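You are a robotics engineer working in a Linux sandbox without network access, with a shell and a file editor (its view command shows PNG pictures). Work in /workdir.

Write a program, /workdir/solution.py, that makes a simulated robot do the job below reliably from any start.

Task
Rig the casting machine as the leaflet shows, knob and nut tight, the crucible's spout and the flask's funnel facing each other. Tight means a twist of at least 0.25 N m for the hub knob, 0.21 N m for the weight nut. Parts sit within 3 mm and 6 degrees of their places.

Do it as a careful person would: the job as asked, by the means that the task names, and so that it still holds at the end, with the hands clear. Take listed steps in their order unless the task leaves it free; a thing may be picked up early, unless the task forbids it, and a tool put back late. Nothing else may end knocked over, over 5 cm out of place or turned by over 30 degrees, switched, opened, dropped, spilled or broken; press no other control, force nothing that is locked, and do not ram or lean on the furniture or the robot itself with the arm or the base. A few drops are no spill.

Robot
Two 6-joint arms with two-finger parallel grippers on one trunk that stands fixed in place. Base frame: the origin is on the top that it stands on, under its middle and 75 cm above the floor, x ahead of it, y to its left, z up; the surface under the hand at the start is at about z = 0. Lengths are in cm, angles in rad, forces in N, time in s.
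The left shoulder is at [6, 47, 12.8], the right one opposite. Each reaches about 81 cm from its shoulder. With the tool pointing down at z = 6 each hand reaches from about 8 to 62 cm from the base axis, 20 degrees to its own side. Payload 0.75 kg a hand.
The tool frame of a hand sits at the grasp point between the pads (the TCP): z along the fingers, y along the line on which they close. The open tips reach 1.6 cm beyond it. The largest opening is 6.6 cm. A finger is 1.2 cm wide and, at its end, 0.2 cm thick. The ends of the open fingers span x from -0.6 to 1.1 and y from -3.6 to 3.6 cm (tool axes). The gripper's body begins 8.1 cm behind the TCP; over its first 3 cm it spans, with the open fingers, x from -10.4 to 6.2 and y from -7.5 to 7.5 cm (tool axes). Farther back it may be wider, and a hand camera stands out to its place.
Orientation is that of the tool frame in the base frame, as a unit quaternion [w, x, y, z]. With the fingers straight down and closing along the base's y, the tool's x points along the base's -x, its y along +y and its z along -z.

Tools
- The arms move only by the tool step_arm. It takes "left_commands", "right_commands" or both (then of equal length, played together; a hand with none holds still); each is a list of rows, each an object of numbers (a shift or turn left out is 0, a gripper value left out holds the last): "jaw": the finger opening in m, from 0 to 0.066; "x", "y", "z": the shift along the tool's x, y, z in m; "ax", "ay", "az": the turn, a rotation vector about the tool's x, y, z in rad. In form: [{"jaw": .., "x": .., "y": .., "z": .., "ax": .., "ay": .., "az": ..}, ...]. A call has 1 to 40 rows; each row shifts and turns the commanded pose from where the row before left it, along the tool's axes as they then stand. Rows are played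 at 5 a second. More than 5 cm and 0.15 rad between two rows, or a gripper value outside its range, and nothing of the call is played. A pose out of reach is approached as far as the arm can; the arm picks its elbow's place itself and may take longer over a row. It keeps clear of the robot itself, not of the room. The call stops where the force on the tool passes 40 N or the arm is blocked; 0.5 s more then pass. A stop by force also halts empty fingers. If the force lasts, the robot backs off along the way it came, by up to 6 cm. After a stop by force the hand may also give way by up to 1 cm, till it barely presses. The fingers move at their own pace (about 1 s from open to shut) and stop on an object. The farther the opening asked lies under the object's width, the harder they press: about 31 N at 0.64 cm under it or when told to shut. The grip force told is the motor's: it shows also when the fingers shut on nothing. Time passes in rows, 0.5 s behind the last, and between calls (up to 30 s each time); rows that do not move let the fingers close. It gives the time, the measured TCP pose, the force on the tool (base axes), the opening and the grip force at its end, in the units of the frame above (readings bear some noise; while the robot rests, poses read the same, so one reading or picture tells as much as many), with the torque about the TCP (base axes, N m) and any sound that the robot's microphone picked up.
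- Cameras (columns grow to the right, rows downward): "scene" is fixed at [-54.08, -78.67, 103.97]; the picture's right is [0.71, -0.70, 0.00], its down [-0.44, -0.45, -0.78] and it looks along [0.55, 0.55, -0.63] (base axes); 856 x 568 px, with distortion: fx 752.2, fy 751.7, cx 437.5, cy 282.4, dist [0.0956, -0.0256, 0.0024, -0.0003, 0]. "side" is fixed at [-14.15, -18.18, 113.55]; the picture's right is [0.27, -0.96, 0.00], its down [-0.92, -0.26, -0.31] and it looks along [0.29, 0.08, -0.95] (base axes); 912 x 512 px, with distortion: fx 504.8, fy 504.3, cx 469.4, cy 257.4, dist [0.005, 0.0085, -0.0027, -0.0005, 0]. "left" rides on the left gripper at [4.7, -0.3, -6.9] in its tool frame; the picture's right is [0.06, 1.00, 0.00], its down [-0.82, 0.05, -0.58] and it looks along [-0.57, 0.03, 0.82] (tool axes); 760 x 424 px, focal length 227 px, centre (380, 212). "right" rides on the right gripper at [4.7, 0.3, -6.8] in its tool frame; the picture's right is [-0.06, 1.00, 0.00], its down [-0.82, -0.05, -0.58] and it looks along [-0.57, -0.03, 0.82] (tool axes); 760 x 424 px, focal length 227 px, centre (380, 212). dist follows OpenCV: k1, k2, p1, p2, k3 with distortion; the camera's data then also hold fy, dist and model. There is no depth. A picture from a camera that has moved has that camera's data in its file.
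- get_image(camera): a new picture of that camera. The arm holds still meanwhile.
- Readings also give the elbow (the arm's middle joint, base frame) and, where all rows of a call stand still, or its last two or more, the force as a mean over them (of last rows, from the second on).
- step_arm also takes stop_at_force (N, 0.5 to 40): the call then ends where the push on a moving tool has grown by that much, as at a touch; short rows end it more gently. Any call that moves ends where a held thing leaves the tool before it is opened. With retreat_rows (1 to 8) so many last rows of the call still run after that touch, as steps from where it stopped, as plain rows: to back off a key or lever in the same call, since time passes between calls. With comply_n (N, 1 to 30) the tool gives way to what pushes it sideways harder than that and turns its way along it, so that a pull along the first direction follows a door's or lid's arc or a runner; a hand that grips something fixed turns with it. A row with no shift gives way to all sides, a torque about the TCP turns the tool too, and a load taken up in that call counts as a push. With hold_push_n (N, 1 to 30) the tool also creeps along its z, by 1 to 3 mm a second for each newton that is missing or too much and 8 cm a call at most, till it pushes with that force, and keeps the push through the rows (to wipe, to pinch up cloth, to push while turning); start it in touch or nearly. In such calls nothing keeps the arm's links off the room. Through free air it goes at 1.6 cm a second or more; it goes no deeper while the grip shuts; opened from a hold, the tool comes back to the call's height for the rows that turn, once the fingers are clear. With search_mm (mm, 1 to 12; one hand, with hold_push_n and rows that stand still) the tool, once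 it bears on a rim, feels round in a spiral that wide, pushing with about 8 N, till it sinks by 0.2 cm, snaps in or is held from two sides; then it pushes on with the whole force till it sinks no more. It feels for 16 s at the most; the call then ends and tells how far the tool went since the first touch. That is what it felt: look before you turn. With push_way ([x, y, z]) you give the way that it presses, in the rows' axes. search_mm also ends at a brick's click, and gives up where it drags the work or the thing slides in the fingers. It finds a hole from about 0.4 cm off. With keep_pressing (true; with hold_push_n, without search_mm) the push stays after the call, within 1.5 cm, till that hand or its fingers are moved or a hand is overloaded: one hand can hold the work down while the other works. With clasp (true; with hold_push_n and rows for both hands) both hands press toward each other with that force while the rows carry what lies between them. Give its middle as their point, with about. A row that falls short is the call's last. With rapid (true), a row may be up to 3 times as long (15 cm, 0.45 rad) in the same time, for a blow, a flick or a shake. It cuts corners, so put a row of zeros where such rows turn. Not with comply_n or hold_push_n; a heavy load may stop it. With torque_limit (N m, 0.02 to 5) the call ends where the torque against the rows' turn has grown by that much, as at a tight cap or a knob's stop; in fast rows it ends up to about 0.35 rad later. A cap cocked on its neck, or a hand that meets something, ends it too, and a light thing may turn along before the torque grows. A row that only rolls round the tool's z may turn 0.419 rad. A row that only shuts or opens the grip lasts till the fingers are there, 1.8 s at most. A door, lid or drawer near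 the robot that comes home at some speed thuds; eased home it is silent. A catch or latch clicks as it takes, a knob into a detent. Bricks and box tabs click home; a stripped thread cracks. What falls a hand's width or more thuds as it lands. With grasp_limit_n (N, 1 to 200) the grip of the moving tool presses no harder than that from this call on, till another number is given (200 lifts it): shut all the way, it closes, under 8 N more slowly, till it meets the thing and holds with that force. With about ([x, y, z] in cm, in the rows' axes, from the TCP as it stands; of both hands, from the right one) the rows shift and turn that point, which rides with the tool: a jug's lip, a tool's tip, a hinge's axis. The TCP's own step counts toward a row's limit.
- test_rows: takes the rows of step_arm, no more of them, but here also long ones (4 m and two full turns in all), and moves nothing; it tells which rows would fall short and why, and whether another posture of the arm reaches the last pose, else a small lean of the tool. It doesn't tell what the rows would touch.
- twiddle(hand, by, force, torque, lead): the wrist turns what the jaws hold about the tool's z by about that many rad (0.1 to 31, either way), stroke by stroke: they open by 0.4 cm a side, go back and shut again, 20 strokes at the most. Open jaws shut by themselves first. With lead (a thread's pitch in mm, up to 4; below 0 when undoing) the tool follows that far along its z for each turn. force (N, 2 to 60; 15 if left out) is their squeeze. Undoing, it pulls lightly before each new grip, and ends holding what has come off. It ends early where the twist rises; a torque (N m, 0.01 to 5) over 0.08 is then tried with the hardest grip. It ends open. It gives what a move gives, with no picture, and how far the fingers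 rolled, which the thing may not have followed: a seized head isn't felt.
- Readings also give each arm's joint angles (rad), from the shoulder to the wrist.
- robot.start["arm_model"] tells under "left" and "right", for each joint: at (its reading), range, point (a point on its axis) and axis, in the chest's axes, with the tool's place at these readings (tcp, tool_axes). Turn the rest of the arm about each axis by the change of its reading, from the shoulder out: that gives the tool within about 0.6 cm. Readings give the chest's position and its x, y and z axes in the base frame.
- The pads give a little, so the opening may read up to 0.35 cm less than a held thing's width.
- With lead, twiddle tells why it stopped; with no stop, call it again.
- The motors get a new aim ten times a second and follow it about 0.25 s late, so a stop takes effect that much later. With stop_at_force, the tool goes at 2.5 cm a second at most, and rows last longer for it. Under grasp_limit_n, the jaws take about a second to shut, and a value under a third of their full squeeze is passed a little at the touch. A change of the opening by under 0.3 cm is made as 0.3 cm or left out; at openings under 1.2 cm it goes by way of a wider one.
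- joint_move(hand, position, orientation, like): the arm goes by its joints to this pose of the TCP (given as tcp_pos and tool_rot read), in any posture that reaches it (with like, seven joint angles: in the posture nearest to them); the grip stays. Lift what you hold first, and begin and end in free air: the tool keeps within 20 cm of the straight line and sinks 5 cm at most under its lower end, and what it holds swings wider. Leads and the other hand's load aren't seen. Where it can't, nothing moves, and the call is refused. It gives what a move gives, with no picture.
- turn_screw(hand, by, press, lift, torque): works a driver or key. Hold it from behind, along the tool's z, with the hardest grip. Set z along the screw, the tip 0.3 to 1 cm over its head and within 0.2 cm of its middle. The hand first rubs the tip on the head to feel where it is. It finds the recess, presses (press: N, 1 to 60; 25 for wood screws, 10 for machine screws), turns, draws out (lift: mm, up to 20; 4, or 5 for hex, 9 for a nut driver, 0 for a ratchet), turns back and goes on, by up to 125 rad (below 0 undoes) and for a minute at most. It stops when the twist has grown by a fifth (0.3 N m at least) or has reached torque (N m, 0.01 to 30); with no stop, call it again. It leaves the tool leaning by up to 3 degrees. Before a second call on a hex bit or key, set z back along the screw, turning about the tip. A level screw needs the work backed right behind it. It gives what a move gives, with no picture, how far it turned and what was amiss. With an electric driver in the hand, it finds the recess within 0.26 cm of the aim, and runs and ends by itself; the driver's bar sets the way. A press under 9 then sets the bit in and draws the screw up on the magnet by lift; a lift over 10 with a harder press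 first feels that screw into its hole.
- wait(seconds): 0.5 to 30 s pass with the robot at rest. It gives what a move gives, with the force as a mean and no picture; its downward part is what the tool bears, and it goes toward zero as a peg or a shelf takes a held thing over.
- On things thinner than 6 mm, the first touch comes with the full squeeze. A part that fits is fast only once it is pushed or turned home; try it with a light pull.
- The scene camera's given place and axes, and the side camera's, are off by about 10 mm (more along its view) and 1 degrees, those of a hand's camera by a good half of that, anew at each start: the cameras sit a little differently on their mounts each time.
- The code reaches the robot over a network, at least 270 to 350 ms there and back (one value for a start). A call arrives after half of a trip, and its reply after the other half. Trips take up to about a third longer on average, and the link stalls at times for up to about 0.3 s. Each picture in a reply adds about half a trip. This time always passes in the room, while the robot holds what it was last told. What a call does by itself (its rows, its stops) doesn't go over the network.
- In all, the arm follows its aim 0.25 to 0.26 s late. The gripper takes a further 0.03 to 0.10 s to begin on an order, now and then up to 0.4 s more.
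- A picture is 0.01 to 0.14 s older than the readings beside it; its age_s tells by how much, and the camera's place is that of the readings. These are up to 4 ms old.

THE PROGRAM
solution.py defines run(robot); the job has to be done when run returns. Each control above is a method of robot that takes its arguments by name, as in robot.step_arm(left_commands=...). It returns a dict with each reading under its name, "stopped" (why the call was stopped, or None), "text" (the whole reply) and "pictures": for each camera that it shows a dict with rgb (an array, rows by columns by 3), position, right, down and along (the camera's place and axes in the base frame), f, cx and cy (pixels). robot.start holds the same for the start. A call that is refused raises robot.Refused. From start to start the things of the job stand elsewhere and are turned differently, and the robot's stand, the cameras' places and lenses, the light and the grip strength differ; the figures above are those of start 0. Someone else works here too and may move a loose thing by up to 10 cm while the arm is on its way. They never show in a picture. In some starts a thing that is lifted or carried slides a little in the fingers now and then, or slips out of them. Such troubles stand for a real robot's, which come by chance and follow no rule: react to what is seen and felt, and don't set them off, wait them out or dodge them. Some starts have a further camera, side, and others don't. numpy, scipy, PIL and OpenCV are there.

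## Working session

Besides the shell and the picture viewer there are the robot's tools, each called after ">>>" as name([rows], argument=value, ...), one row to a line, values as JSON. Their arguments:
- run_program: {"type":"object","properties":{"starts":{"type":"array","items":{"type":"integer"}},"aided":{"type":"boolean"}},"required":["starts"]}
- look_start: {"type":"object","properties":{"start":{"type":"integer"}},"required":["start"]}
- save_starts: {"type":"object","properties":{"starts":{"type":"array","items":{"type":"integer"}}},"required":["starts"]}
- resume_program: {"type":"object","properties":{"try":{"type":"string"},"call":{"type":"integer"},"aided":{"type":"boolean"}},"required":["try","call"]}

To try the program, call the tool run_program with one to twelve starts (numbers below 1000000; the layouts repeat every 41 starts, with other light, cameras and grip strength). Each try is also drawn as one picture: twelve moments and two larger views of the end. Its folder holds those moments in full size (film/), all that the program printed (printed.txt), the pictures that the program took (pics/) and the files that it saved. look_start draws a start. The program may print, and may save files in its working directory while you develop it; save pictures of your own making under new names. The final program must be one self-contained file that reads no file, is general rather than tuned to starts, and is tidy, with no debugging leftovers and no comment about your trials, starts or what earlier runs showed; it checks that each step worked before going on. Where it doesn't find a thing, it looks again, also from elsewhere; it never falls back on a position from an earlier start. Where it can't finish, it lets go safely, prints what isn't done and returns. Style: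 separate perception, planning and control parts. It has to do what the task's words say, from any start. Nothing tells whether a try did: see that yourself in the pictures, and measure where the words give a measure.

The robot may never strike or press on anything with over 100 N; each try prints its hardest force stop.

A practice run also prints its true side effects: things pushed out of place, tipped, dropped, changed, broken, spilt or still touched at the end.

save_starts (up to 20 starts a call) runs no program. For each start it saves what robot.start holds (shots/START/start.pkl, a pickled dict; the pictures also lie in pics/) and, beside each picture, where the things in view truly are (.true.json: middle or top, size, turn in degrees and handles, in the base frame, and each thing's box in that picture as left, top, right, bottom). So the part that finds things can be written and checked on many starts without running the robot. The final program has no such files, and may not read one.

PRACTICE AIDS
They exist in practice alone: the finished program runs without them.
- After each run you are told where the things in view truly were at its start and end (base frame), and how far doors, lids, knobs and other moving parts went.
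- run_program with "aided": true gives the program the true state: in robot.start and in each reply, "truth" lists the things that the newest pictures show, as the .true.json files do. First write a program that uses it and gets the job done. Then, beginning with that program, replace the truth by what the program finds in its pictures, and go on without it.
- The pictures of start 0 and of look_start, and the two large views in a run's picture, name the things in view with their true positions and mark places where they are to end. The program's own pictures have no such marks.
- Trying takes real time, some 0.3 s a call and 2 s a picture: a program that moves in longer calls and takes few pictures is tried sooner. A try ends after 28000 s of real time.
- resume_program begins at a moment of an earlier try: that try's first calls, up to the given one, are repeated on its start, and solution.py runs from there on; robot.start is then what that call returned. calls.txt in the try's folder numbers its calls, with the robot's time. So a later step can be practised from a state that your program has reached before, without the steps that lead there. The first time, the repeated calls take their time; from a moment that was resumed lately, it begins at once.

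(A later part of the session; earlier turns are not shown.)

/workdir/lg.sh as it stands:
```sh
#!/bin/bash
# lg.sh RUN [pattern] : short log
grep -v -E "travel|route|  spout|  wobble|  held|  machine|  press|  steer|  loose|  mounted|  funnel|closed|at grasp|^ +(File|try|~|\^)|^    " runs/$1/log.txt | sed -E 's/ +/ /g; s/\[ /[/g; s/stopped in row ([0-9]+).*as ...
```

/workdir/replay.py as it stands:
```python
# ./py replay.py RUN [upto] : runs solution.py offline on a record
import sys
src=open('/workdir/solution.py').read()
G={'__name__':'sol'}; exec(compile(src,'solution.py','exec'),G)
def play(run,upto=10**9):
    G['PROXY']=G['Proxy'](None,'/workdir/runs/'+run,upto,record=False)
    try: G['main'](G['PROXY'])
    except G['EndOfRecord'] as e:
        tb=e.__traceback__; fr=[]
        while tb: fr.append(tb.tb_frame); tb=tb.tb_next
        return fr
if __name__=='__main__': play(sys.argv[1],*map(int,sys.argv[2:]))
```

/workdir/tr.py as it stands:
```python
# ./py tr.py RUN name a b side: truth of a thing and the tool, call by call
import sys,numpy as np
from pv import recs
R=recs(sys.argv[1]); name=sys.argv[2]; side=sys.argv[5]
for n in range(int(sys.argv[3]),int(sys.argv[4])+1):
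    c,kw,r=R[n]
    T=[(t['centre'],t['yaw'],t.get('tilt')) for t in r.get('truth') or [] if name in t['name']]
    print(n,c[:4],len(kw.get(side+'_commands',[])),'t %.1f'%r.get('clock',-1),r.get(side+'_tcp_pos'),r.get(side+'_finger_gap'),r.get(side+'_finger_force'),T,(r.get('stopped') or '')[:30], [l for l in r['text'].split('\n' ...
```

```bash
cd /workdir && ./lg.sh 031_start17 200 | awk '/===== weight nut/{f=1} f' | grep -v -E "twist|regrip" | head -70
```

```text
[512] ===== weight nut : weight nut cost 1.2 (0, 0, 8) 1.0471975511965976 None [54.06 38.96 0.07] tilt 0.07
[525] hover [1.8 -0. -4.4 0.2 -0.1 -0. ] gap 2.88/33 F [0.7 -0. 0.2] Tz -0.03 j5 2.32
[527] hover [0.3 -0.6 0.1 0. -0.3 0. ] gap 2.88/32 F [-0.1 0.2 -0.2] Tz -0.05 j5 2.32
[554] entered [0.1 -0.1 -5. 1. 0.8 0.1] gap 2.88/33 F [-0.5 0.2 -0.4] Tz -0.01 j5 2.33
[556] lowered [0.2 -0.3 8. -0.7 -0.5 0.2] gap 2.85/33 F [-1.4 2.8 10.2] Tz -0.05 j5 2.33
[631] TROUBLE the fingers do not hold the weight nut squarely ['gap 3.71/32 F [1.4 0.3 3. ] Tz -0.04 j5 2.65', 'gap 6.59/0 F [-1.4 0.1 -1.6] Tz -0.05 j5 0.16']
[635] ===== weight nut : weight nut cost 0.6 (0, 0, 21) 1.0499304020387248 None [33.59 22.86 11.57] tilt 0.05
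[646] lowered [-5.2 0.1 2. -0.4 -1.7 -0. ] gap 2.82/32 F [-7. 3.4 11.3] Tz 0.19 j5 -0.62
[658] placed weight nut [-4.4 2.9 4.7 3.3 -4.3 -0.4] ('truth', [32.6, 23.0, 12.4], 162.0, 0)
[660] placed weight nut [-5.6 -0.6 1.8 -2.6 2.9 0.2] ('truth', [32.6, 23.0, 12.4], 162.0, 0)
[662] placed weight nut [-4.3 -0.8 3.3 -2.1 -6.6 0.4] ('truth', [32.6, 23.0, 12.4], 162.0, 0)
[664] placed weight nut [-2.8 -0.5 2.6 0.1 -4.8 0.1] ('truth', [32.6, 23.0, 12.4], 162.0, 0)
[664] ===== weight nut : weight nut cost 0.3 (0, 0, 0) 0.5184426100974819 None [33.49 22.65 11.76] tilt 0.00
[675] lowered [-5.6 0. -0. -0. -0.4 -0.9] gap 2.94/33 F [-6.2 3.9 10.9] Tz -0.08 j5 -0.37
[687] placed weight nut [-3.4 0.9 -0.7 -5.2 -5.1 0.4] ('truth', [32.6, 23.0, 12.4], 162.0, 0)
[689] placed weight nut [-3.9 0.7 -0. -0.9 -2.7 0. ] ('truth', [32.6, 23.0, 12.4], 162.0, 0)
[691] placed weight nut [-4.1 1.3 0.4 -1.3 -1.5 0.1] ('truth', [32.6, 23.0, 12.4], 162.0, 0)
[693] placed weight nut [-3.2 0.5 -1.1 -2.6 -6.3 0.3] ('truth', [32.6, 23.0, 12.4], 162.0, 0)
[693] ===== weight nut : weight nut cost 0.8 (0, 0, 18) 2.6179938779914944 None [33.4 22.73 11.77] tilt 0.04
[700] TROUBLE the left arm was held up (stopped in row 7 (left hand): the held thing left the tool; the commanded pose is now the measured one) ['gap 0.00/16 F [0. 0.3 -0.9] Tz -0.04 j5 -2.04', 'gap 6
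[704] lost weight nut
[712] search weight nut [33.32 22.62 16.01] [] []
[712] search weight nut [33.32 22.62 16.01] [] []
[717] search weight nut [35. 12. 0.] [] []
[717] search weight nut [35. 12. 0.] [] []
[721] search weight nut [35. 36. 0.] [] []
[721] search weight nut [35. 36. 0.] [] []
[726] search weight nut [16. 12. 0.] [] []
[726] search weight nut [16. 12. 0.] [] []
[730] search weight nut [16. 36. 0.] [] []
[730] search weight nut [16. 36. 0.] [] []
[730] search weight nut [54. 12. 0.] [] []
[730] search weight nut [54. 12. 0.] [] []
[734] search weight nut [54. 36. 0.] [] []
[734] search weight nut [54. 36. 0.] [] []
[739] search weight nut [35. -12. 0.] [] []
[739] search weight nut [35. -12. 0.] [] []
[743] search weight nut [16. -12. 0.] [] []
[743] search weight nut [16. -12. 0.] [] []
[743] search weight nut [54. -12. 0.] [] []
[743] search weight nut [54. -12. 0.] [] []
[747] search weight nut [35. -36. 0.] [] []
[747] search weight nut [35. -36. 0.] [] []
[751] search weight nut [16. -36. 0.] [] []
[751] search weight nut [16. -36. 0.] [] []
[755] search weight nut [54. -36. 0.] [] []
[755] search weight nut [54. -36. 0.] [] []
[758] placed weight [-2.3 -0.1 0.3 -1.2 -4. -0.1] ('truth', [32.7, 23.0, 10.9], 66.0, 0)
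[767] search weight nut [18.78 10.89 0. ] [] []
[767] search weight nut [18.78 10.89 0. ] [] []
[772] search weight nut [26.48 12.02 0. ] [] []
[772] search weight nut [26.48 12.02 0. ] [] []
[777] search weight nut [30. -13.27 0. ] [] []
[777] search weight nut [30. -13.27 0. ] [] []
[782] search weight nut [16. -36. 0.] [] []
[782] search weight nut [16. -36. 0.] [] []
[786] search weight nut [16. -12. 0.] [] []
[786] search weight nut [16. -12. 0.] [] []
[791] search weight nut [16. 12. 0.] [] []
[791] search weight nut [16. 12. 0.] [] []
[795] search weight nut [16. 36. 0.] [] []
[795] search weight nut [16. 36. 0.] [] []
[800] search weight nut [35. -36. 0.] [] []
[800] search weight nut [35. -36. 0.] [] []
[804] search weight nut [35. -12. 0.] [] []
[804] search weight nut [35. -12. 0.] [] []
[809] search weight nut [35. 12. 0.] [] []
[809] search weight nut [35. 12. 0.] [] []
[813] search weight nut [35. 36. 0.] [] []
[813] search weight nut [35. 36. 0.] [] []
```

```bash
cd /workdir && ./lg.sh 031_start6 200 | head -8; grep -v -E "route|  held|  machine|  steer|  press" runs/031_start6/log.txt | awk '/===== weight nut/{f=1} f' | sed -E 's/ +/ /g' | cut -c1-200 | head -60
```

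```text
[36] missing ['weight nut']
[44] search weight nut [34.9 -18.25 0. ] [] []
[44] search weight nut [34.9 -18.25 0. ] [] []
[49] search weight nut [16. -36. 0.] [] []
[49] search weight nut [16. -36. 0.] [] []
[53] search weight nut [16. -12. 0.] [] []
[53] search weight nut [16. -12. 0.] [] []
[58] search weight nut [16. 12. 0.] [] []
[993] ===== weight nut : weight nut cost 50.6 (0, np.int64(48), 2) None [28.07 51.5 0.45] [20.61 40.83 1.14] tilt 0.94
[995] loose weight nut sup 0.77 cov 0.95 n 125 [ 0.2 1. -1.1 0. 0.6 -0.2]
[997] loose weight nut sup 0.78 cov 0.92 n 158 [ 0.2 -0. 0.2 0. -0.2 0.1]
[998] at grasp [ 1.7 4.2 3.4 0.2 -0.3 -0.1] gap 4.13/0 F [ 1.5 15.6 24.9] Tz -0.12 j5 -0.70
[998] TROUBLE the fingers do not get down to the weight nut ['gap 4.13/0 F [ 1.5 15.6 24.9] Tz -0.12 j5 -0.70', 'gap 6.59/0 F [-1. -0. -1.6] Tz -0.04 j5 0.14']
[999] ===== weight nut : weight nut cost 49.9 (0, np.int64(48), 2) None [28.07 51.5 0.45] [20.65 40.92 1.05] tilt 0.94
[1001] loose weight nut sup 0.78 cov 0.98 n 126 [-0.1 -0.1 -0.1 -0.1 0.1 -0.3]
[1003] loose weight nut sup 0.75 cov 0.93 n 158 [-0.1 -0.1 -0.2 0.2 -0. 0.2]
[1004] at grasp [ 2.8 5.3 3.9 0.3 -0.3 0.1] gap 4.13/0 F [ 1.5 16.5 24.6] Tz -0.13 j5 -0.70
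[1004] TROUBLE the fingers do not get down to the weight nut ['gap 4.13/0 F [ 1.5 16.5 24.6] Tz -0.13 j5 -0.70', 'gap 6.59/0 F [-1. -0. -1.6] Tz -0.04 j5 0.14']
[1005] ===== weight nut : weight nut cost 51.6 (0, np.int64(48), 2) None [28.07 51.5 0.45] [20.63 40.9 1.02] tilt 0.93
[1007] loose weight nut sup 0.75 cov 0.96 n 126 [ 0. 0.1 -0.5 0.1 0.2 0.1]
[1009] loose weight nut sup 0.75 cov 0.90 n 158 [-0. -0. 0.3 -0.2 -0.2 -0.2]
[1010] at grasp [ 2.7 5.2 3.7 0.2 -0.4 -0. ] gap 4.13/0 F [ 1.8 15.7 23.6] Tz -0.16 j5 -0.70
[1010] TROUBLE the fingers do not get down to the weight nut ['gap 4.13/0 F [ 1.8 15.7 23.6] Tz -0.16 j5 -0.70', 'gap 6.59/0 F [-1. -0. -1.6] Tz -0.04 j5 0.14']
[1011] ===== weight nut : weight nut cost 53.8 (0, np.int64(48), 2) None [28.07 51.5 0.45] [20.63 40.9 1. ] tilt 0.94
[1013] loose weight nut sup 0.78 cov 0.96 n 127 [-0.1 0.4 0.1 -0. -0. -0. ]
[1015] loose weight nut sup 0.76 cov 0.92 n 157 [ 0.2 -0.6 0.1 0. -0. 0. ]
[1016] at grasp [ 1.4 5. 3.6 0.3 -0.2 -0.2] gap 4.13/0 F [ 1.9 15.5 24. ] Tz -0.14 j5 -0.70
[1016] TROUBLE the fingers do not get down to the weight nut ['gap 4.13/0 F [ 1.9 15.5 24. ] Tz -0.14 j5 -0.70', 'gap 6.59/0 F [-1. -0. -1.6] Tz -0.04 j5 0.14']
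[1017] ===== weight nut : weight nut cost 55.1 (0, np.int64(48), 2) None [28.07 51.5 0.45] [20.65 40.88 1.02] tilt 0.94
[1019] loose weight nut sup 0.78 cov 0.96 n 125 [-0.4 -0.1 -0.6 0. 0.4 -0.1]
[1021] loose weight nut sup 0.75 cov 0.92 n 158 [ 0.4 -0.1 0.3 0. -0.3 0.2]
[1022] at grasp [ 2.8 5.1 3.9 0. -0.2 -0.3] gap 4.13/0 F [ 2.6 15. 23.9] Tz -0.12 j5 -0.70
[1022] TROUBLE the fingers do not get down to the weight nut ['gap 4.13/0 F [ 2.6 15. 23.9] Tz -0.12 j5 -0.70', 'gap 6.59/0 F [-1. -0. -1.6] Tz -0.04 j5 0.14']
[1023] ===== weight nut : weight nut cost 57.1 (0, np.int64(48), 2) None [28.07 51.5 0.45] [20.65 40.87 0.99] tilt 0.93
[1025] loose weight nut sup 0.75 cov 0.96 n 127 [-0.2 0.4 0.1 -0.1 0. -0.1]
[1027] loose weight nut sup 0.75 cov 0.91 n 159 [ 0.1 -0.3 -0. -0. -0.1 -0. ]
[1028] at grasp [ 2.6 4.8 3.8 0. -0.4 -0.3] gap 4.13/0 F [ 2.7 16.4 24.8] Tz -0.17 j5 -0.71
[1028] TROUBLE the fingers do not get down to the weight nut ['gap 4.13/0 F [ 2.7 16.4 24.8] Tz -0.17 j5 -0.71', 'gap 6.59/0 F [-1. -0. -1.6] Tz -0.04 j5 0.14']
```

```bash
cd /workdir && grep -v -E "route|  steer|  press" runs/031_start17/log.txt | awk '/===== weight nut/{f=1} f' | sed -E 's/ +/ /g; s/stopped in row ([0-9]+).*asked[^[]*/TORQUE(\1) /' | cut -c1-190 | head -90
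```

```text
[512] ===== weight nut : weight nut cost 1.2 (0, 0, 8) 1.0471975511965976 None [54.06 38.96 0.07] tilt 0.07
[515] loose weight nut sup 0.82 cov 0.94 n 124 [-0.7 -0.8 1.3 -0.3 5.2 -0. ]
[517] loose weight nut sup 0.80 cov 0.94 n 166 [ 0.3 -0. -0. -0.8 -0.9 0. ]
[518] at grasp [ 1.2 0.4 0.8 0. -0.2 0. ] gap 4.19/0 F [0.4 0.4 0.8] Tz -0.04 j5 2.35
[519] closed gap 2.91/33 F [0.3 0.6 2.7] Tz 0.00 j5 2.35
[521] held sup 0.70 n 169 [-0.6 -0. 0.1 0.1 -0.6 -0. ] moved 0.70 n 169 [-0.6 -0. 0.1 0.1 -0.6 -0. ]
[523] held sup 0.65 n 168 [ 0.1 -0.1 0.2 -0.1 0.3 0. ] moved 0.67 n 167 [-0.4 0.2 0.6 -1. -1.5 0.1]
[523] machine 0.81 [(115, 0.52), (85, 0.84)] [-0. 0.7 -0.6 -0.1 0.1 0.1] [-0. 0. 0. -0. 0. -0.]
[525] held sup 0.65 n 169 [ 0.1 0. -0. -0.2 0.1 -0. ] moved 0.67 n 169 [-0.1 0.2 0. -1.1 -0.9 0.1]
[525] machine 0.80 [(106, 0.75), (60, 0.84)] [0.2 0. 0.2 0. 0.1 0.1] [ 0. 0. 0. 0. -0. -0.]
[525] hover [ 1.8 -0. -4.4 0.2 -0.1 -0. ] gap 2.88/33 F [ 0.7 -0. 0.2] Tz -0.03 j5 2.32
[527] held sup 0.64 n 169 [ 0. -0. 0. 0. 0.1 -0. ] moved 0.64 n 169 [-0.3 0.2 0.2 -0.7 -1.5 0. ]
[527] machine 0.79 [(101, 0.71), (56, 0.85)] [-0.2 0.1 0.2 0.1 -0. -0.1] [-0. -0. 0. 0. -0. -0.]
[527] hover [ 0.3 -0.6 0.1 0. -0.3 0. ] gap 2.88/32 F [-0.1 0.2 -0.2] Tz -0.05 j5 2.32
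[554] held sup 0.62 n 168 [-0.1 -0.1 0. 0.3 -0. 0. ] moved 0.62 n 168 [-0.5 -0. 0.1 -0.3 -2.2 -0. ]
[554] machine 0.78 [(88, 0.69), (55, 0.73)] [-0.2 -0.1 -0.2 0.1 -0.1 -0.1] [-0. -0. 0. 0. -0. 0.]
[554] entered [ 0.1 -0.1 -5. 1. 0.8 0.1] gap 2.88/33 F [-0.5 0.2 -0.4] Tz -0.01 j5 2.33
[556] held sup 0.64 n 168 [-0. -0. 0.1 0. 0.4 -0. ] moved 0.62 n 170 [ 0. 0.2 -0. -1.1 -0.4 -0. ]
[556] machine 0.78 [(99, 0.55), (57, 0.86)] [ 0. 0.5 -0.1 0.1 0.1 0.1] [ 0. 0. 0. 0. 0. -0.]
[556] lowered [ 0.2 -0.3 8. -0.7 -0.5 0.2] gap 2.85/33 F [-1.4 2.8 10.2] Tz -0.05 j5 2.33
[558] twist gap 2.85/33 F [-0.3 -1.1 0.3] Tz 0.05 j5 -2.63 [ 0. -0.5 0. 0.1 -0.2 0.1]
[563] machine 0.83 [(101, 0.44), (62, 0.86)] [-0. -0.8 -0.1 -0.1 -0.1 -0. ] [-0.2 -0.2 0.1 -0.1 1.5 -0.1]
[563] mounted weight nut cov 0.91 [('0.67', 169, array([-1. , 0.2, 0.6, 1.6, 0.3, -0.1])), ('0.66', 169, array([-1. , 0.1, 0.6, 1.4, 0.2, 0.2])), ('0.65', 170, array([-1.1, -0.1, 0.8, 0.9, 0
[564] regrip height 0.78 [-0.7 -1.2 -0.2 -0.1 -0.3 -0. ]
[567] twist gap 2.69/33 F [ 1. -1.6 -0.9] Tz 0.05 j5 -2.64 [-0.3 1.1 -0. 0.2 0.2 0.2]
[572] machine 0.86 [(98, 0.8), (61, 0.88)] [ 0. 0.1 -0.2 0. -0. -0. ] [-0.2 -0.3 -0.1 -0.3 1.7 0.2]
[572] mounted weight nut cov 0.91 [('0.65', 169, array([-1.9, 0. , -0. , 1.5, -1.8, -0.1])), ('0.66', 170, array([-2. , 0. , -0. , 1.5, -1.6, -0.3])), ('0.65', 170, array([-2. , -0.2, 0.1, 1
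[573] regrip height 0.75 [ 0.4 -0.2 0.1 0.2 -0.2 -0. ]
[576] twist gap 2.69/33 F [-0.3 1.4 1.2] Tz 0.06 j5 -2.64 [-1. 2.3 -0. 0.6 0.5 0.4]
[581] machine 0.87 [(98, 0.79), (62, 0.82)] [-0.1 0.2 0.1 0.1 0. 0.1] [-0.1 -0.1 -0.1 -0.2 0.6 -0. ]
[581] mounted weight nut cov 0.90 [('0.29', 170, array([-0.6, -0.4, 0.8, 0.8, 0.5, -0.1])), ('0.65', 169, array([-2.3, 0.3, 0.1, 2.2, -2.5, -0.2])), ('0.65', 169, array([-2.4, 0.2, 0.1, 1.6,
[582] regrip height 0.68 [-0.1 -2.2 1.4 -0.1 0.1 -0. ]
[585] twist gap 2.69/33 F [-1.6 0.6 4.2] Tz 0.04 j5 -2.65 [-1.1 2.9 -0.7 0.8 0.4 -0. ]
[590] machine 0.89 [(92, 0.8), (60, 0.84)] [-0.3 0. -0.1 0. 0. -0. ] [-0.2 -0.2 -0.2 -0.2 0.3 -0. ]
[590] mounted weight nut cov 0.88 [('0.26', 171, array([-0.4, -0.2, 0.1, -0.2, -0.3, 0. ])), ('0.61', 172, array([-2.6, 0.3, -0.2, 2.1, -2.6, -0.2])), ('0.62', 172, array([-2.7, 0.1, -0.1, 1
[591] regrip height 0.61 [ 0.6 0.3 0.7 -0.2 -0. -0. ]
[594] twist gap 2.69/33 F [-1.5 3.2 1.7] Tz 0.03 j5 -2.64 [-1.7 2.7 -0. 1.2 0.4 -0.1]
[599] machine 0.87 [(94, 0.78), (62, 0.84)] [ 0.2 -0.2 0.2 0. 0. 0. ] [-0.1 0.1 -0. 0.1 0.1 -0. ]
[599] mounted weight nut cov 0.85 [('0.25', 170, array([-0.9, 0.2, 0.2, 0.2, 1. , -0. ])), ('0.65', 169, array([-2.7, 0.5, 0.2, 2.3, -2.8, -0.2])), ('0.64', 169, array([-2.9, 0.5, -0. , 2. ,
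[600] regrip height 0.47 [ 1. -0.8 -0. 0. -0.3 -0. ]
[603] twist gap 2.69/33 F [-2.4 2.6 0.9] Tz 0.03 j5 -2.66 [-1.5 2.8 -0.1 0.7 0.5 -0.2]
[608] machine 0.88 [(102, 0.79), (64, 0.8)] [-0.3 -0. -0.2 0. 0. -0.1] [-0.1 -0. -0.1 0.1 0.4 -0. ]
[608] mounted weight nut cov 0.87 [('0.27', 169, array([-0.8, 0.1, 0.4, 1. , -0.5, -0.1])), ('0.64', 171, array([-3.1, 0.5, 0. , 1.3, -3. , -0.1])), ('0.65', 170, array([-3.5, 0.5, -0.2, 1. 
[609] regrip height 0.32 [ 0.8 0.4 -0.8 0.1 0. -0. ]
[611] twist gap 2.72/33 F [-1.5 0.1 1.8] Tz -0.07 j5 -1.07 TORQUE(33) [-1.4 3.3 0. 9. 0.1 89.9]
[615] machine 0.87 [(89, 0.71), (59, 0.54)] [ 0.4 -0.1 -0. 0. 0. 0. ] [-0.1 -0. -0.1 -0.2 0.6 0.1]
[615] mounted weight nut cov 0.84 [('0.25', 168, array([-0.3, -0.8, 0.4, -1.3, 0.2, 0.1])), ('0.71', 169, array([-3.9, 0.5, -0.1, 1.3, -2.3, -0.2])), ('0.71', 169, array([-4. , 0.3, -0. , 0.
[616] regrip height 0.27 [-0.8 -1.1 -0.2 -0.1 -0.1 -0. ]
[618] twist gap 2.72/33 F [-0.6 1.9 -1. ] Tz -0.10 j5 1.02 TORQUE(15) [ -3.2 3.9 0.9 -14.6 -0.9 -148.7]
[622] machine 0.86 [(89, 0.82), (63, 0.9)] [-0.1 0.1 -0.2 -0. 0. -0. ] [-0.1 -0. -0.1 -0. -0.3 -0.1]
[622] mounted weight nut cov 0.85 [('0.28', 170, array([-0.3, -0.8, 1.5, 0.5, -0.1, -0. ])), ('0.70', 169, array([-3.5, 0.7, -0.2, 2.4, -3.2, -0.2])), ('0.69', 170, array([-3.5, 0.6, -0.2, 1
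[623] regrip height 0.25 [ 1. -0.2 -0.1 -0.3 0.1 -0. ]
[625] twist gap 2.72/33 F [-0.9 -0.2 0.9] Tz -0.22 j5 2.62 TORQUE(2) [ -1.6 3.3 1.2 -4.9 -0.4 -57.8]
[629] machine 0.87 [(114, 0.72), (68, 0.64)] [-0.3 -0.1 0.2 -0. 0.1 0.1] [-0. 0. -0.1 0.1 0.2 0. ]
[629] mounted weight nut cov 0.84 [('0.27', 168, array([-0.3, -0.2, 0.4, 1.4, 0.5, -0.1])), ('0.69', 169, array([-3.6, 0.8, 0.2, 2.5, -3.3, -0.3])), ('0.68', 169, array([-3.7, 0.5, 0.3, 1.6,
[630] regrip height 0.25 [-0.9 -1.2 -1. 0. 0.1 -0. ]
[631] TROUBLE the fingers do not hold the weight nut squarely ['gap 3.71/32 F [1.4 0.3 3. ] Tz -0.04 j5 2.65', 'gap 6.59/0 F [-1.4 0.1 -1.6] Tz -0.05 j5 0.16']
[635] ===== weight nut : weight nut cost 0.6 (0, 0, 21) 1.0499304020387248 None [33.59 22.86 11.57] tilt 0.05
[637] loose weight nut sup 0.92 cov 0.94 n 95 [-1.1 -1. 2.7 -4.2 -2.3 0.4]
[639] loose weight nut sup 0.73 cov 0.89 n 165 [-0.8 -0.2 -0.5 -1.3 1.9 2.5]
[640] at grasp [-0.3 -0.5 0.2 0.3 0.2 -0.2] gap 4.22/0 F [ 0.6 -0.4 0.8] Tz 0.03 j5 -0.55
[641] closed gap 2.78/33 F [ 1.4 -0.2 1.8] Tz 0.07 j5 -0.55
[642] held sup 0.70 n 158 [-0.3 0.2 0.9 -0.9 0.4 0.2] moved 0.75 n 155 [ 0.4 0.2 0.4 -1.5 3.8 0.3]
[643] held sup 0.70 n 156 [-0. 0. 0. -0.2 -0.1 0. ] moved 0.76 n 152 [ 0.8 0. -0.6 -0.7 3.5 0. ]
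[643] machine 0.67 [(139, 0.39), (138, 0.26)] [ 1.1 0.4 1.9 -0.1 -0.1 -0.3] [ 0.1 -0. 0.1 -0. -0. -0.1]
[646] held sup 0.50 n 154 [-0.4 -0.2 -0.7 -0.2 -0.7 0. ] moved 0.64 n 161 [ 0.1 0.2 -1.9 -1.8 -1. -0.1]
[646] machine 0.67 [(106, 0.75), (165, 0.57)] [-0. -0.3 0.1 -0. 0.1 -0. ] [ 0. 0. 0. 0. 0. -0.]
[646] lowered [-5.2 0.1 2. -0.4 -1.7 -0. ] gap 2.82/32 F [-7. 3.4 11.3] Tz 0.19 j5 -0.62
[647] twist gap 2.78/33 F [-0.6 -0.5 -1.8] Tz -0.09 j5 -0.81 TORQUE(3) [ -4. -9.3 0.6 9.3 1.1 105. ]
[651] machine 0.78 [(198, 0.66), (72, 0.43)] [-0.3 -0.1 -0.8 -0. -0.2 0.1] [ 0.3 0.6 0.3 0.4 0.6 -0. ]
[651] mounted weight nut cov 0.95 [('0.27', 170, array([-0.1, 0.3, -0. , 1.7, -0.7, -0.2])), ('0.65', 166, array([-5.2, 0.2, 0. , 0.3, -4.8, -0.1])), ('0.38', 152, array([-4.6, -3.8, -5.3, -
[652] regrip height 0.16 [ 1.4 0. -0.2 -0. -0.3 -0. ]
[654] twist gap 2.75/33 F [-0.6 0.1 0.8] Tz 0.07 j5 -0.82 TORQUE(19) [-0.2 -0.9 -0. 0.4 -0.3 5.1]
[658] machine 0.70 [(202, 0.78), (312, 0.6)] [ 0.1 -0.4 -0.3 0. -0.2 0. ] [-0. 0. 0. 0. -0. -0.]
[658] mounted weight nut cov 0.87 [('0.28', 152, array([-0.4, 0.6, -0.2, 0.1, 0.6, -0. ])), ('0.22', 155, array([-11.4, 1.6, 2. , -1.4, -3.2, 0.2])), ('0.60', 157, array([-4.4, 2.9, 4.7, 3.3
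[658] placed weight nut [-4.4 2.9 4.7 3.3 -4.3 -0.4] ('truth', [32.6, 23.0, 12.4], 162.0, 0)
[660] machine 0.74 [(342, 0.74), (409, 0.67)] [-0.2 -0.2 -0.2 -0.1 -0.1 0. ] [-0. 0. 0. -0. -0. -0.]
[660] mounted weight nut cov 0.93 [('0.28', 133, array([-0.2, -0.2, 1.1, -1.4, 1. , 0.1])), ('0.68', 144, array([-3.7, 1.2, 4.3, 2.4, -2.6, -0.3])), ('0.73', 128, array([-5.6, -0.6, 1.8, -2.
[660] placed weight nut [-5.6 -0.6 1.8 -2.6 2.9 0.2] ('truth', [32.6, 23.0, 12.4], 162.0, 0)
[662] machine 0.69 [(384, 0.68), (344, 0.57)] [-0.1 0.6 0.4 0. -0.2 0.1] [-0.1 -0. 0. 0. -0.1 -0.1]
[662] mounted weight nut cov 0.96 [('0.36', 134, array([-1.7, 0.1, -0.7, 0.7, -2.2, -0. ])), ('0.76', 139, array([-4.3, -0.8, 3.3, -2.1, -6.6, 0.4])), ('0.76', 137, array([-3.9, -0.6, 2.7, -
[662] placed weight nut [-4.3 -0.8 3.3 -2.1 -6.6 0.4] ('truth', [32.6, 23.0, 12.4], 162.0, 0)
[664] machine 0.71 [(335, 0.76), (381, 0.61)] [-0. -0.2 -0.6 0.1 -0. 0.1] [ 0. -0.1 -0. -0.1 -0. -0. ]
[664] mounted weight nut cov 0.86 [('0.26', 157, array([-0.2, 0.1, 1.2, 0.3, 1.3, -0. ])), ('0.83', 156, array([-2.8, -0.4, 2.4, 0.3, -5.1, 0.3])), ('0.84', 155, array([-2.8, -0.5, 2.6, 0. ,
[664] placed weight nut [-2.8 -0.5 2.6 0.1 -4.8 0.1] ('truth', [32.6, 23.0, 12.4], 162.0, 0)
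[664] ===== weight nut : weight nut cost 0.3 (0, 0, 0) 0.5184426100974819 None [33.49 22.65 11.76] tilt 0.00
[666] loose weight nut sup 0.74 cov 0.93 n 130 [-0.8 1.7 1.7 -0.5 -0.2 0.2]
[668] loose weight nut sup 0.70 cov 0.89 n 166 [-0. 0.1 -0.5 -0.5 -0.4 0.4]
[669] at grasp [ 0.2 1. -0.5 -0.1 -0.2 0.2] gap 4.19/0 F [ 0.2 -0.1 0.6] Tz -0.03 j5 -0.29
[670] closed gap 2.91/33 F [1.2 0.3 2.5] Tz 0.02 j5 -0.29
```

```bash
cd /workdir && grep -E "search weight nut|TROUBLE|=====|lost" runs/031_start6/log.txt | sed -E 's/ +/ /g' | cut -c1-170 | uniq | awk 'NR<=60' | grep -v "\[\] \[\]"; cat pv.py; cat near.py
```

```text
[98] ===== casting arm : washer cost 5.5 (0, 2, 19) None [57.5 36.5 0. ] [37.41 14.4 0.5 ] tilt 0.38
[115] ===== casting arm : casting arm cost 1.4 (0, 0, 12) 0.0 None [21. -0.94 0.93] tilt 0.20
[192] ===== washer : washer cost 1.4 (0, 0, 20) 4.1887902047863905 None [57.52 36.37 -0.04] tilt 0.00
[245] ===== hub knob : hub knob cost 6.3 (0, 6, 20) None [27.5 51.5 0. ] [10.23 33.91 0.11] tilt 0.00
[262] ===== hub knob : hub knob cost 0.1 (0, 0, 22) 1.5707963267948966 None [27.44 51.58 0.08] tilt 0.00
[393] ===== weight : weight cost 0.7 (0, 0, 6) 4.974188368183839 None [45.37 22.27 -0.09] tilt 0.01
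[445] ===== weight : weight cost 1.9 (0, 0, 12) 2.8797932657906435 None [47.64 13.05 -0.04] tilt 0.01
[452] TROUBLE the left arm was held up (stopped in row 7 (left hand): the held thing left the tool; the commanded pose is now the measured one) ['gap 1.52/0 F [ 0. 0.1 -1
[456] lost weight
[469] ===== weight : weight cost 3.1 (0, 0, 14) 2.0943951023931953 None [47.41 13.22 -0.14] tilt 0.01
[527] ===== weight : weight cost 3.8 (0, 3, 1) 5.497787143782138 None [34.01 21.57 -0.01] tilt 0.00
# ./py pv.py RUN n1 n2 ... : crops of recorded pictures (turned upright)
import sys,pickle,cv2,numpy as np
def recs(run):
    out=[]
    with open('/workdir/runs/%s/record.pkl'%run,'rb') as f:
        while True:
            try: out.append(pickle.load(f))
            except EOFError: return out
if __name__=='__main__':
    R=recs(sys.argv[1]); ims=[]; w=int(sys.argv[2])
    for n in map(int,sys.argv[3:]):
        p=list(R[n][2]['pictures'].values())[0]['rgb'][:,:,::-1]
        h=min(424,int(w*0.8)); y0=int(np.clip(175-h//2,0,424-h))
        im=p[y0:y0+h,380-w//2:380+w//2][::-1,::-1]; im=cv2.resize(im,(500,int(500*h/w)),interpolation=cv2.INTER_CUBIC)
        cv2.putText(im,str(n),(5,20),0,0.6,(255,255,0),2); ims.append(im)
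    while len(ims)%3: ims.append(ims[0]*0)
    cv2.imwrite('/tmp/m.png',np.vstack([np.hstack(ims[i:i+3]) for i in range(0,len(ims),3)]))
# ./py near.py RUN n : what the hand is near to after call n (known things, by solid)
import sys; run,n=sys.argv[1],int(sys.argv[2]); sys.argv=['x']
exec(open('/workdir/replay.py').read().replace("'/workdir/solution.py'","'/workdir/runs/%s/solution.py'"%run).split("if __name__")[0])
import numpy as np
globals().update({k:v for k,v in G.items() if k not in ('run',) and not k.startswith('__')})
G['D']=lambda *a:None
fr=play(run,n)
job=[f.f_locals['job'] for f in fr if 'job' in f.f_locals][0]; S=job.scene; P=job.planner
def near(hand,tool):
    for name,shape in (('hand',HAND),('fingers',finger_sweep(hand.gap,hand.gap+.01))):
        for i,(m,r,faces,_) in enumerate(shape.solids):
            out=[]
            for nm,pts in [(t.kind.name,apply(t.pose,t.shape.skin)) for t in S.things]+[('clutter',S.obstacles(S.things).data)]:
                loc=apply(inverse(tool),pts); d=(loc@faces[:,:3].T+faces[:,3]).max(axis=1); k=d.argmin()
                if d[k]<3: out.append('%s %.1f at %s'%(nm,d[k],loc[k].round(1)))
            if out: print(name,i,out)
for hand in job.hands:
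    if not hand.parked: print(hand.side,hand.tool[:3,3],hand.tool[:3,2],hand.tool[:3,0],'leeway',hand.kin.leeway(hand.tool)); near(hand,hand.tool)
```

```bash
cd /workdir && grep -v -E "route|  steer|  press" runs/031_start19/log.txt | awk '/===== flask/{f=1} f' | sed -E 's/ +/ /g; s/stopped in row ([0-9]+).*asked[^[]*/TORQUE(\1) /' | cut -c1-230 | head -60
```

```text
[681] ===== flask : flask cost 1.8 (1, 1, 12) 0.0 None [ 33.92 -17.2 2.3 ] tilt 0.01
[683] loose flask sup 0.74 cov 1.00 n 197 [ 1. -2. 0.7 0.2 0.5 -1. ]
[685] loose flask sup 0.74 cov 1.00 n 257 [ 0.2 0.3 0.5 0.3 0.5 -0.2]
[686] at grasp [-0.3 0.6 -0.3 0.2 -0.1 -0.1] gap 6.37/0 F [0.2 0.2 0.9] Tz -0.04 j5 -2.19
[687] closed gap 4.91/33 F [0.8 0.1 3.4] Tz 0.02 j5 -2.19
[689] held sup 0.72 n 308 [ 0.7 -0. -0.8 0.2 0.7 0. ] moved 0.73 n 308 [ 0.7 0. -0.8 0.2 0.7 0.2]
[691] held sup 0.64 n 308 [ 0.1 0. 0. 0. -0. 0. ] moved 0.64 n 308 [ 0.1 0. -0. 0. 0. 0. ]
[691] machine 0.55 [(95, 0.26)] [0.2 0.1 0.2 0.2 0. 0.1] [ 0. -0. -0. 0. 0. 0.]
[693] held sup 0.71 n 230 [ 0.3 0. -0.4 0. 0.3 0. ] moved 0.72 n 230 [ 0.5 0. -0.5 -0. 0.4 -0. ]
[693] machine 0.68 [(127, 0.5)] [ 0.1 -0.9 -0.9 -0.4 0. -0. ] [ 0. 0. 0. -0.1 0. -0. ]
[693] hover [ 1. 1.3 -2.7 -0.2 -0.3 0.1] gap 4.91/33 F [ 0.4 -0. -1.9] Tz 0.04 j5 -0.63
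[735] touched [ 0.5 1.1 -3.7 -1. 0.1 -0.1] gap 4.91/33 F [-1.1 -1.4 1.2] Tz -0.02 j5 -0.63
[738] held sup 0.69 n 221 [ 0.2 0. -0.1 0. 0.1 0.1] moved 0.80 n 220 [-0.4 -0. 0.1 0. 0.8 0.1]
[738] machine 0.68 [(28, 0.52), (134, 0.48)] [-0.5 0.3 0.4 0.1 0.1 0.1] [ 0. -0. -0. -0. 0. 0.]
[738] entered [-0.4 2.1 -4. -1.1 0.2 -0.2] gap 4.91/33 F [-1. -1.2 1.7] Tz 0.01 j5 -0.63
[741] held sup 0.68 n 224 [-0. 0. 0. -0. -0. -0.1] moved 0.83 n 225 [-0.6 0. 0.3 -0. 0.6 -0.2]
[741] machine 0.67 [(128, 0.35)] [ 0.5 -0.3 -0.4 -0.1 -0.1 -0. ] [ 0. 0. -0. -0. -0. -0.]
[741] lowered [ 0.3 11. 0.7 0.2 -0.8 0.6] gap 4.91/33 F [2. 2.4 3.4] Tz -0.04 j5 -0.65
[750] machine 0.75 [(240, 0.74), (144, 0.67)] [-0. 0.1 -0.2 0.2 0. -0. ] [-0. 0. -0. 0.1 -0. -0. ]
[750] mounted flask cov 1.00 [('0.41', 125, array([-0.1, -1.3, 0.8, -1.6, -0. , -0.7])), ('0.40', 169, array([ 0.1, 9.6, 2.7, -1.9, -1.8, -0.9])), ('0.44', 136, array([-0.2, -3.7, 1.8, -2.3, 0.1, -1. ]))]
[752] machine 0.79 [(265, 0.53), (230, 0.47)] [-0.6 0.8 0.4 0.1 -0. -0. ] [ 0. 0. -0. 0.1 0. -0. ]
[752] mounted flask cov 1.00 [('0.40', 120, array([ 0.7, -0.1, 1.4, 0.6, -0. , -0.7])), ('0.34', 157, array([ 2.3, 9.1, 4.1, -1.6, -1.2, 0.9])), ('0.42', 154, array([ 4.7, 2.3, 7.2, 1.7, -0. , -1.2]))]
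[754] machine 0.81 [(324, 0.48), (244, 0.39)] [ 0.7 -0.9 0.3 -0.2 -0.1 0.1] [ 0. 0. -0. 0. 0. 0.]
[754] mounted flask cov 0.93 [('0.45', 115, array([-0.2, -1.2, 0.6, 0.7, -0. , 0.4])), ('0.33', 157, array([-0.7, 14.3, 4.6, 2. , -1.4, 3.3])), ('0.45', 122, array([-0.8, -4.9, 1.6, -0.6, -0. , -0.4]))]
[754] lost flask
[762] search flask [37.17 3.13 11.54] [False] []
[762] search flask [37.17 3.13 11.54] [] []
[766] search flask [35. 12. 0.] [] []
[766] search flask [35. 12. 0.] [] []
[774] loose flask sup 0.47 cov 0.87 n 138 [ 6.2 -7.1 -1.4 3.1 -0.1 3.9]
[774] search flask [ 35. -12. 0.] [True] [(array([52.42, -2.59, 3.05]), '0.07', ('truth', [37.3, 3.4, 11.0], -91.0, 5))]
[776] loose flask sup 0.35 cov 0.92 n 132 [ 1.3 6.6 0.2 3.2 -0.1 1.5]
[776] lost flask
Traceback (most recent call last):
 File "solution.py", line 2493, in run
 try: main(PROXY)
 ~~~~^^^^^^^
 File "solution.py", line 2439, in main
 job.work()
 ~~~~~~~~^^
 File "solution.py", line 2419, in work
 self.attempt(self.advance, step)
 ~~~~~~~~~~~~^^^^^^^^^^^^^^^^^^^^
 File "solution.py", line 2405, in attempt
 return action(*arguments)
 File "solution.py", line 2366, in advance
 return self.tell_ends(thing)
 ~~~~~~~~~~~~~~^^^^^^^
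 File "solution.py", line 2305, in tell_ends
 return self.lose(flask)
 ~~~~~~~~~^^^^^^^
 File "solution.py", line 2314, in lose
 self.search(thing.kind, thing.core)
 ~~~~~~~~~~~^^^^^^^^^^^^^^^^^^^^^^^^
 File "solution.py", line 2290, in search
 found = [self.verify(thing) for thing in self.scene.find_parts(shots[:6], [kind], SLIGHT + [np.pi], TOPPLED + [2.0, 2.5], within, levels)]
 ~~~~~~~~~~~~~~~~~~~~~^^^^^^^^^^^^^^^^^^^^^^^^^^^^^^^^^^^^^^^^^^^^^^^^^^^^^^^^^^^^^^^^^^^^^^^^^^^
 File "solution.py", line 1226, in find_parts
 for spot, yaw in Plan(shots, self.things).patches(kind, [kind.level, *levels], wanted + 5, self.top & within):
 ~~~~~~~~~~~~~~~~~~~~~~~~~~~~~~~~^^^^^^^^^^^^^^^^^^^^^^^^^^^^^^^^^^^^^^^^^^^^^^^^^^^^^^^^^^^^
```

```bash
cd /workdir && ./py pv.py 031_start19 420 691 693 738 741 750 752; grep -E "^\[(73[5-9]|74[0-9])\]" runs/031_start19/log.txt | sed -E 's/ +/ /g' | cut -c1-150; ./py tr.py 031_start19 flask 735 750 right | cut -c1-170
```

```text
[735] steer [-0.5 -1.1 -0.3] gap 4.91/33 F [-1.1 -1.4 1.2] Tz -0.02 j5 -0.63
[735] touched [ 0.5 1.1 -3.7 -1. 0.1 -0.1] gap 4.91/33 F [-1.1 -1.4 1.2] Tz -0.02 j5 -0.63
[736] steer [ 0. -0. -0.2] gap 4.91/33 F [-1.4 -1. -1.2] Tz 0.02 j5 -0.63
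[737] steer [ 0. -0. -0.1] gap 4.91/33 F [-1. -1.2 1.7] Tz 0.01 j5 -0.63
[738] held sup 0.69 n 221 [ 0.2 0. -0.1 0. 0.1 0.1] moved 0.80 n 220 [-0.4 -0. 0.1 0. 0.8 0.1]
[738] machine 0.68 [(28, 0.52), (134, 0.48)] [-0.5 0.3 0.4 0.1 0.1 0.1] [ 0. -0. -0. -0. 0. 0.]
[738] entered [-0.4 2.1 -4. -1.1 0.2 -0.2] gap 4.91/33 F [-1. -1.2 1.7] Tz 0.01 j5 -0.63
[739] press 0.50 behind 0.47 [ 0.5 4.3 -0.3 0.3 -0.6 0.3] gap 4.91/33 F [3.1 3.1 1. ] Tz -0.07 j5 -0.64
[740] press 0.90 behind 0.85 [ 0.4 4.6 -0.5 0.7 -0.9 0.4] gap 4.91/33 F [2. 2.4 3.4] Tz -0.04 j5 -0.65
[741] held sup 0.68 n 224 [-0. 0. 0. -0. -0. -0.1] moved 0.83 n 225 [-0.6 0. 0.3 -0. 0.6 -0.2]
[741] machine 0.67 [(128, 0.35)] [ 0.5 -0.3 -0.4 -0.1 -0.1 -0. ] [ 0. 0. -0. -0. -0. -0.]
[741] lowered [ 0.3 11. 0.7 0.2 -0.8 0.6] gap 4.91/33 F [2. 2.4 3.4] Tz -0.04 j5 -0.65
[743] press 0.40 behind 0.30 [-0. -1. -2.3 -0.1 -0.2 0.5] gap 4.91/33 F [ 2.6 4.3 -1.8] Tz -0.03 j5 -0.66
[747] route 0.00 20 [ 28. -45. 30.]
[748] route 0.00 16 [37.17 10.13 18.54]
735 step 4 t 1737.3 [37.19, 3.09, 12.52] 4.91 33.0 [([37.3, 2.3, 8.8], 88.0, 0), ([37.4, 2.7, 11.1], -91.0, 2), ([34.5, -8.0, 1.2], -90.0, 0)]  []
736 step 34 t 1745.0 [37.09, 3.22, 12.51] 4.91 32.8 [([37.3, 2.3, 8.8], 90.0, 0), ([37.3, 2.9, 11.1], -91.0, 2), ([34.5, -8.0, 1.2], -90.0, 0)]  []
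737 step 4 t 1746.7 [37.09, 3.22, 12.5] 4.91 32.9 [([37.3, 2.3, 8.8], 90.0, 0), ([37.3, 2.9, 11.1], -91.0, 2), ([34.5, -8.0, 1.2], -90.0, 0)]  []
738 get_ 0 t -1.0 None None None [([37.3, 2.3, 8.8], 90.0, 0), ([37.3, 2.9, 11.1], -91.0, 2), ([34.5, -8.0, 1.2], -90.0, 0)]  []
739 step 8 t 1749.8 [37.18, 3.42, 12.48] 4.91 33.2 [([37.3, 2.3, 8.8], 89.0, 0), ([37.3, 3.1, 11.0], -90.0, 1), ([34.5, -8.0, 1.2], -90.0, 0)]  []
740 step 7 t 1752.0 [37.17, 3.45, 12.47] 4.91 32.7 [([37.3, 2.4, 8.8], 90.0, 0), ([37.3, 3.1, 11.0], -90.0, 1), ([34.5, -8.0, 1.2], -90.0, 0)]  []
741 get_ 0 t -1.0 None None None [([37.3, 2.4, 8.8], 90.0, 0), ([37.3, 3.1, 11.0], -90.0, 1), ([34.5, -8.0, 1.2], -90.0, 0)]  []
742 step 3 t 1754.2 [37.31, 3.57, 13.18] 4.91 32.7 [([37.3, 2.4, 8.8], 90.0, 0), ([37.5, 3.3, 11.7], -90.0, 1), ([34.5, -8.0, 1.2], -90.0, 0)]  []
743 step 7 t 1756.5 [37.31, 3.47, 12.95] 4.91 33.0 [([37.3, 2.4, 8.8], 90.0, 0), ([37.5, 3.2, 11.5], -90.0, 2), ([34.5, -8.0, 1.2], -90.0, 0)]  []
744 step 3 t 1757.9 [37.37, 3.59, 13.29] 4.91 32.5 [([37.3, 2.4, 8.8], 90.0, 0), ([37.6, 3.3, 11.8], -90.0, 2), ([34.5, -8.0, 1.2], -90.0, 0)]  []
745 step 3 t 1759.6 [37.42, 3.59, 13.34] 6.21 0.0 [([37.3, 2.4, 8.8], 89.0, 0), ([37.3, 3.4, 11.0], -91.0, 5), ([34.5, -8.0, 1.2], -90.0, 0)]  []
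746 step 9 t 1762.3 [37.11, 2.06, 19.24] 6.21 0.0 [([37.3, 2.4, 8.8], 89.0, 0), ([37.3, 3.4, 11.0], -91.0, 5), ([34.5, -8.0, 1.2], -90.0, 0)]  []
747 get_ 0 t -1.0 None None None [([37.3, 2.4, 8.8], 89.0, 0), ([37.3, 3.4, 11.0], -91.0, 5), ([34.5, -8.0, 1.2], -90.0, 0)]  []
748 step 24 t 1768.7 [28.38, -45.05, 30.16] 6.59 0.1 [([37.3, 2.4, 8.8], 89.0, 0), ([37.3, 3.4, 11.0], -91.0, 5)]  []
749 step 0 t 1774.0 [28.37, -45.08, 30.2] 6.59 0.0 [([37.3, 2.4, 8.8], 89.0, 0), ([37.3, 3.4, 11.0], -91.0, 5), ([34.5, -8.0, 1.2], -90.0, 0)]  []
750 get_ 0 t -1.0 None None None [([37.3, 2.4, 8.8], 89.0, 0), ([37.3, 3.4, 11.0], -91.0, 5), ([34.5, -8.0, 1.2], -90.0, 0)]  []
```

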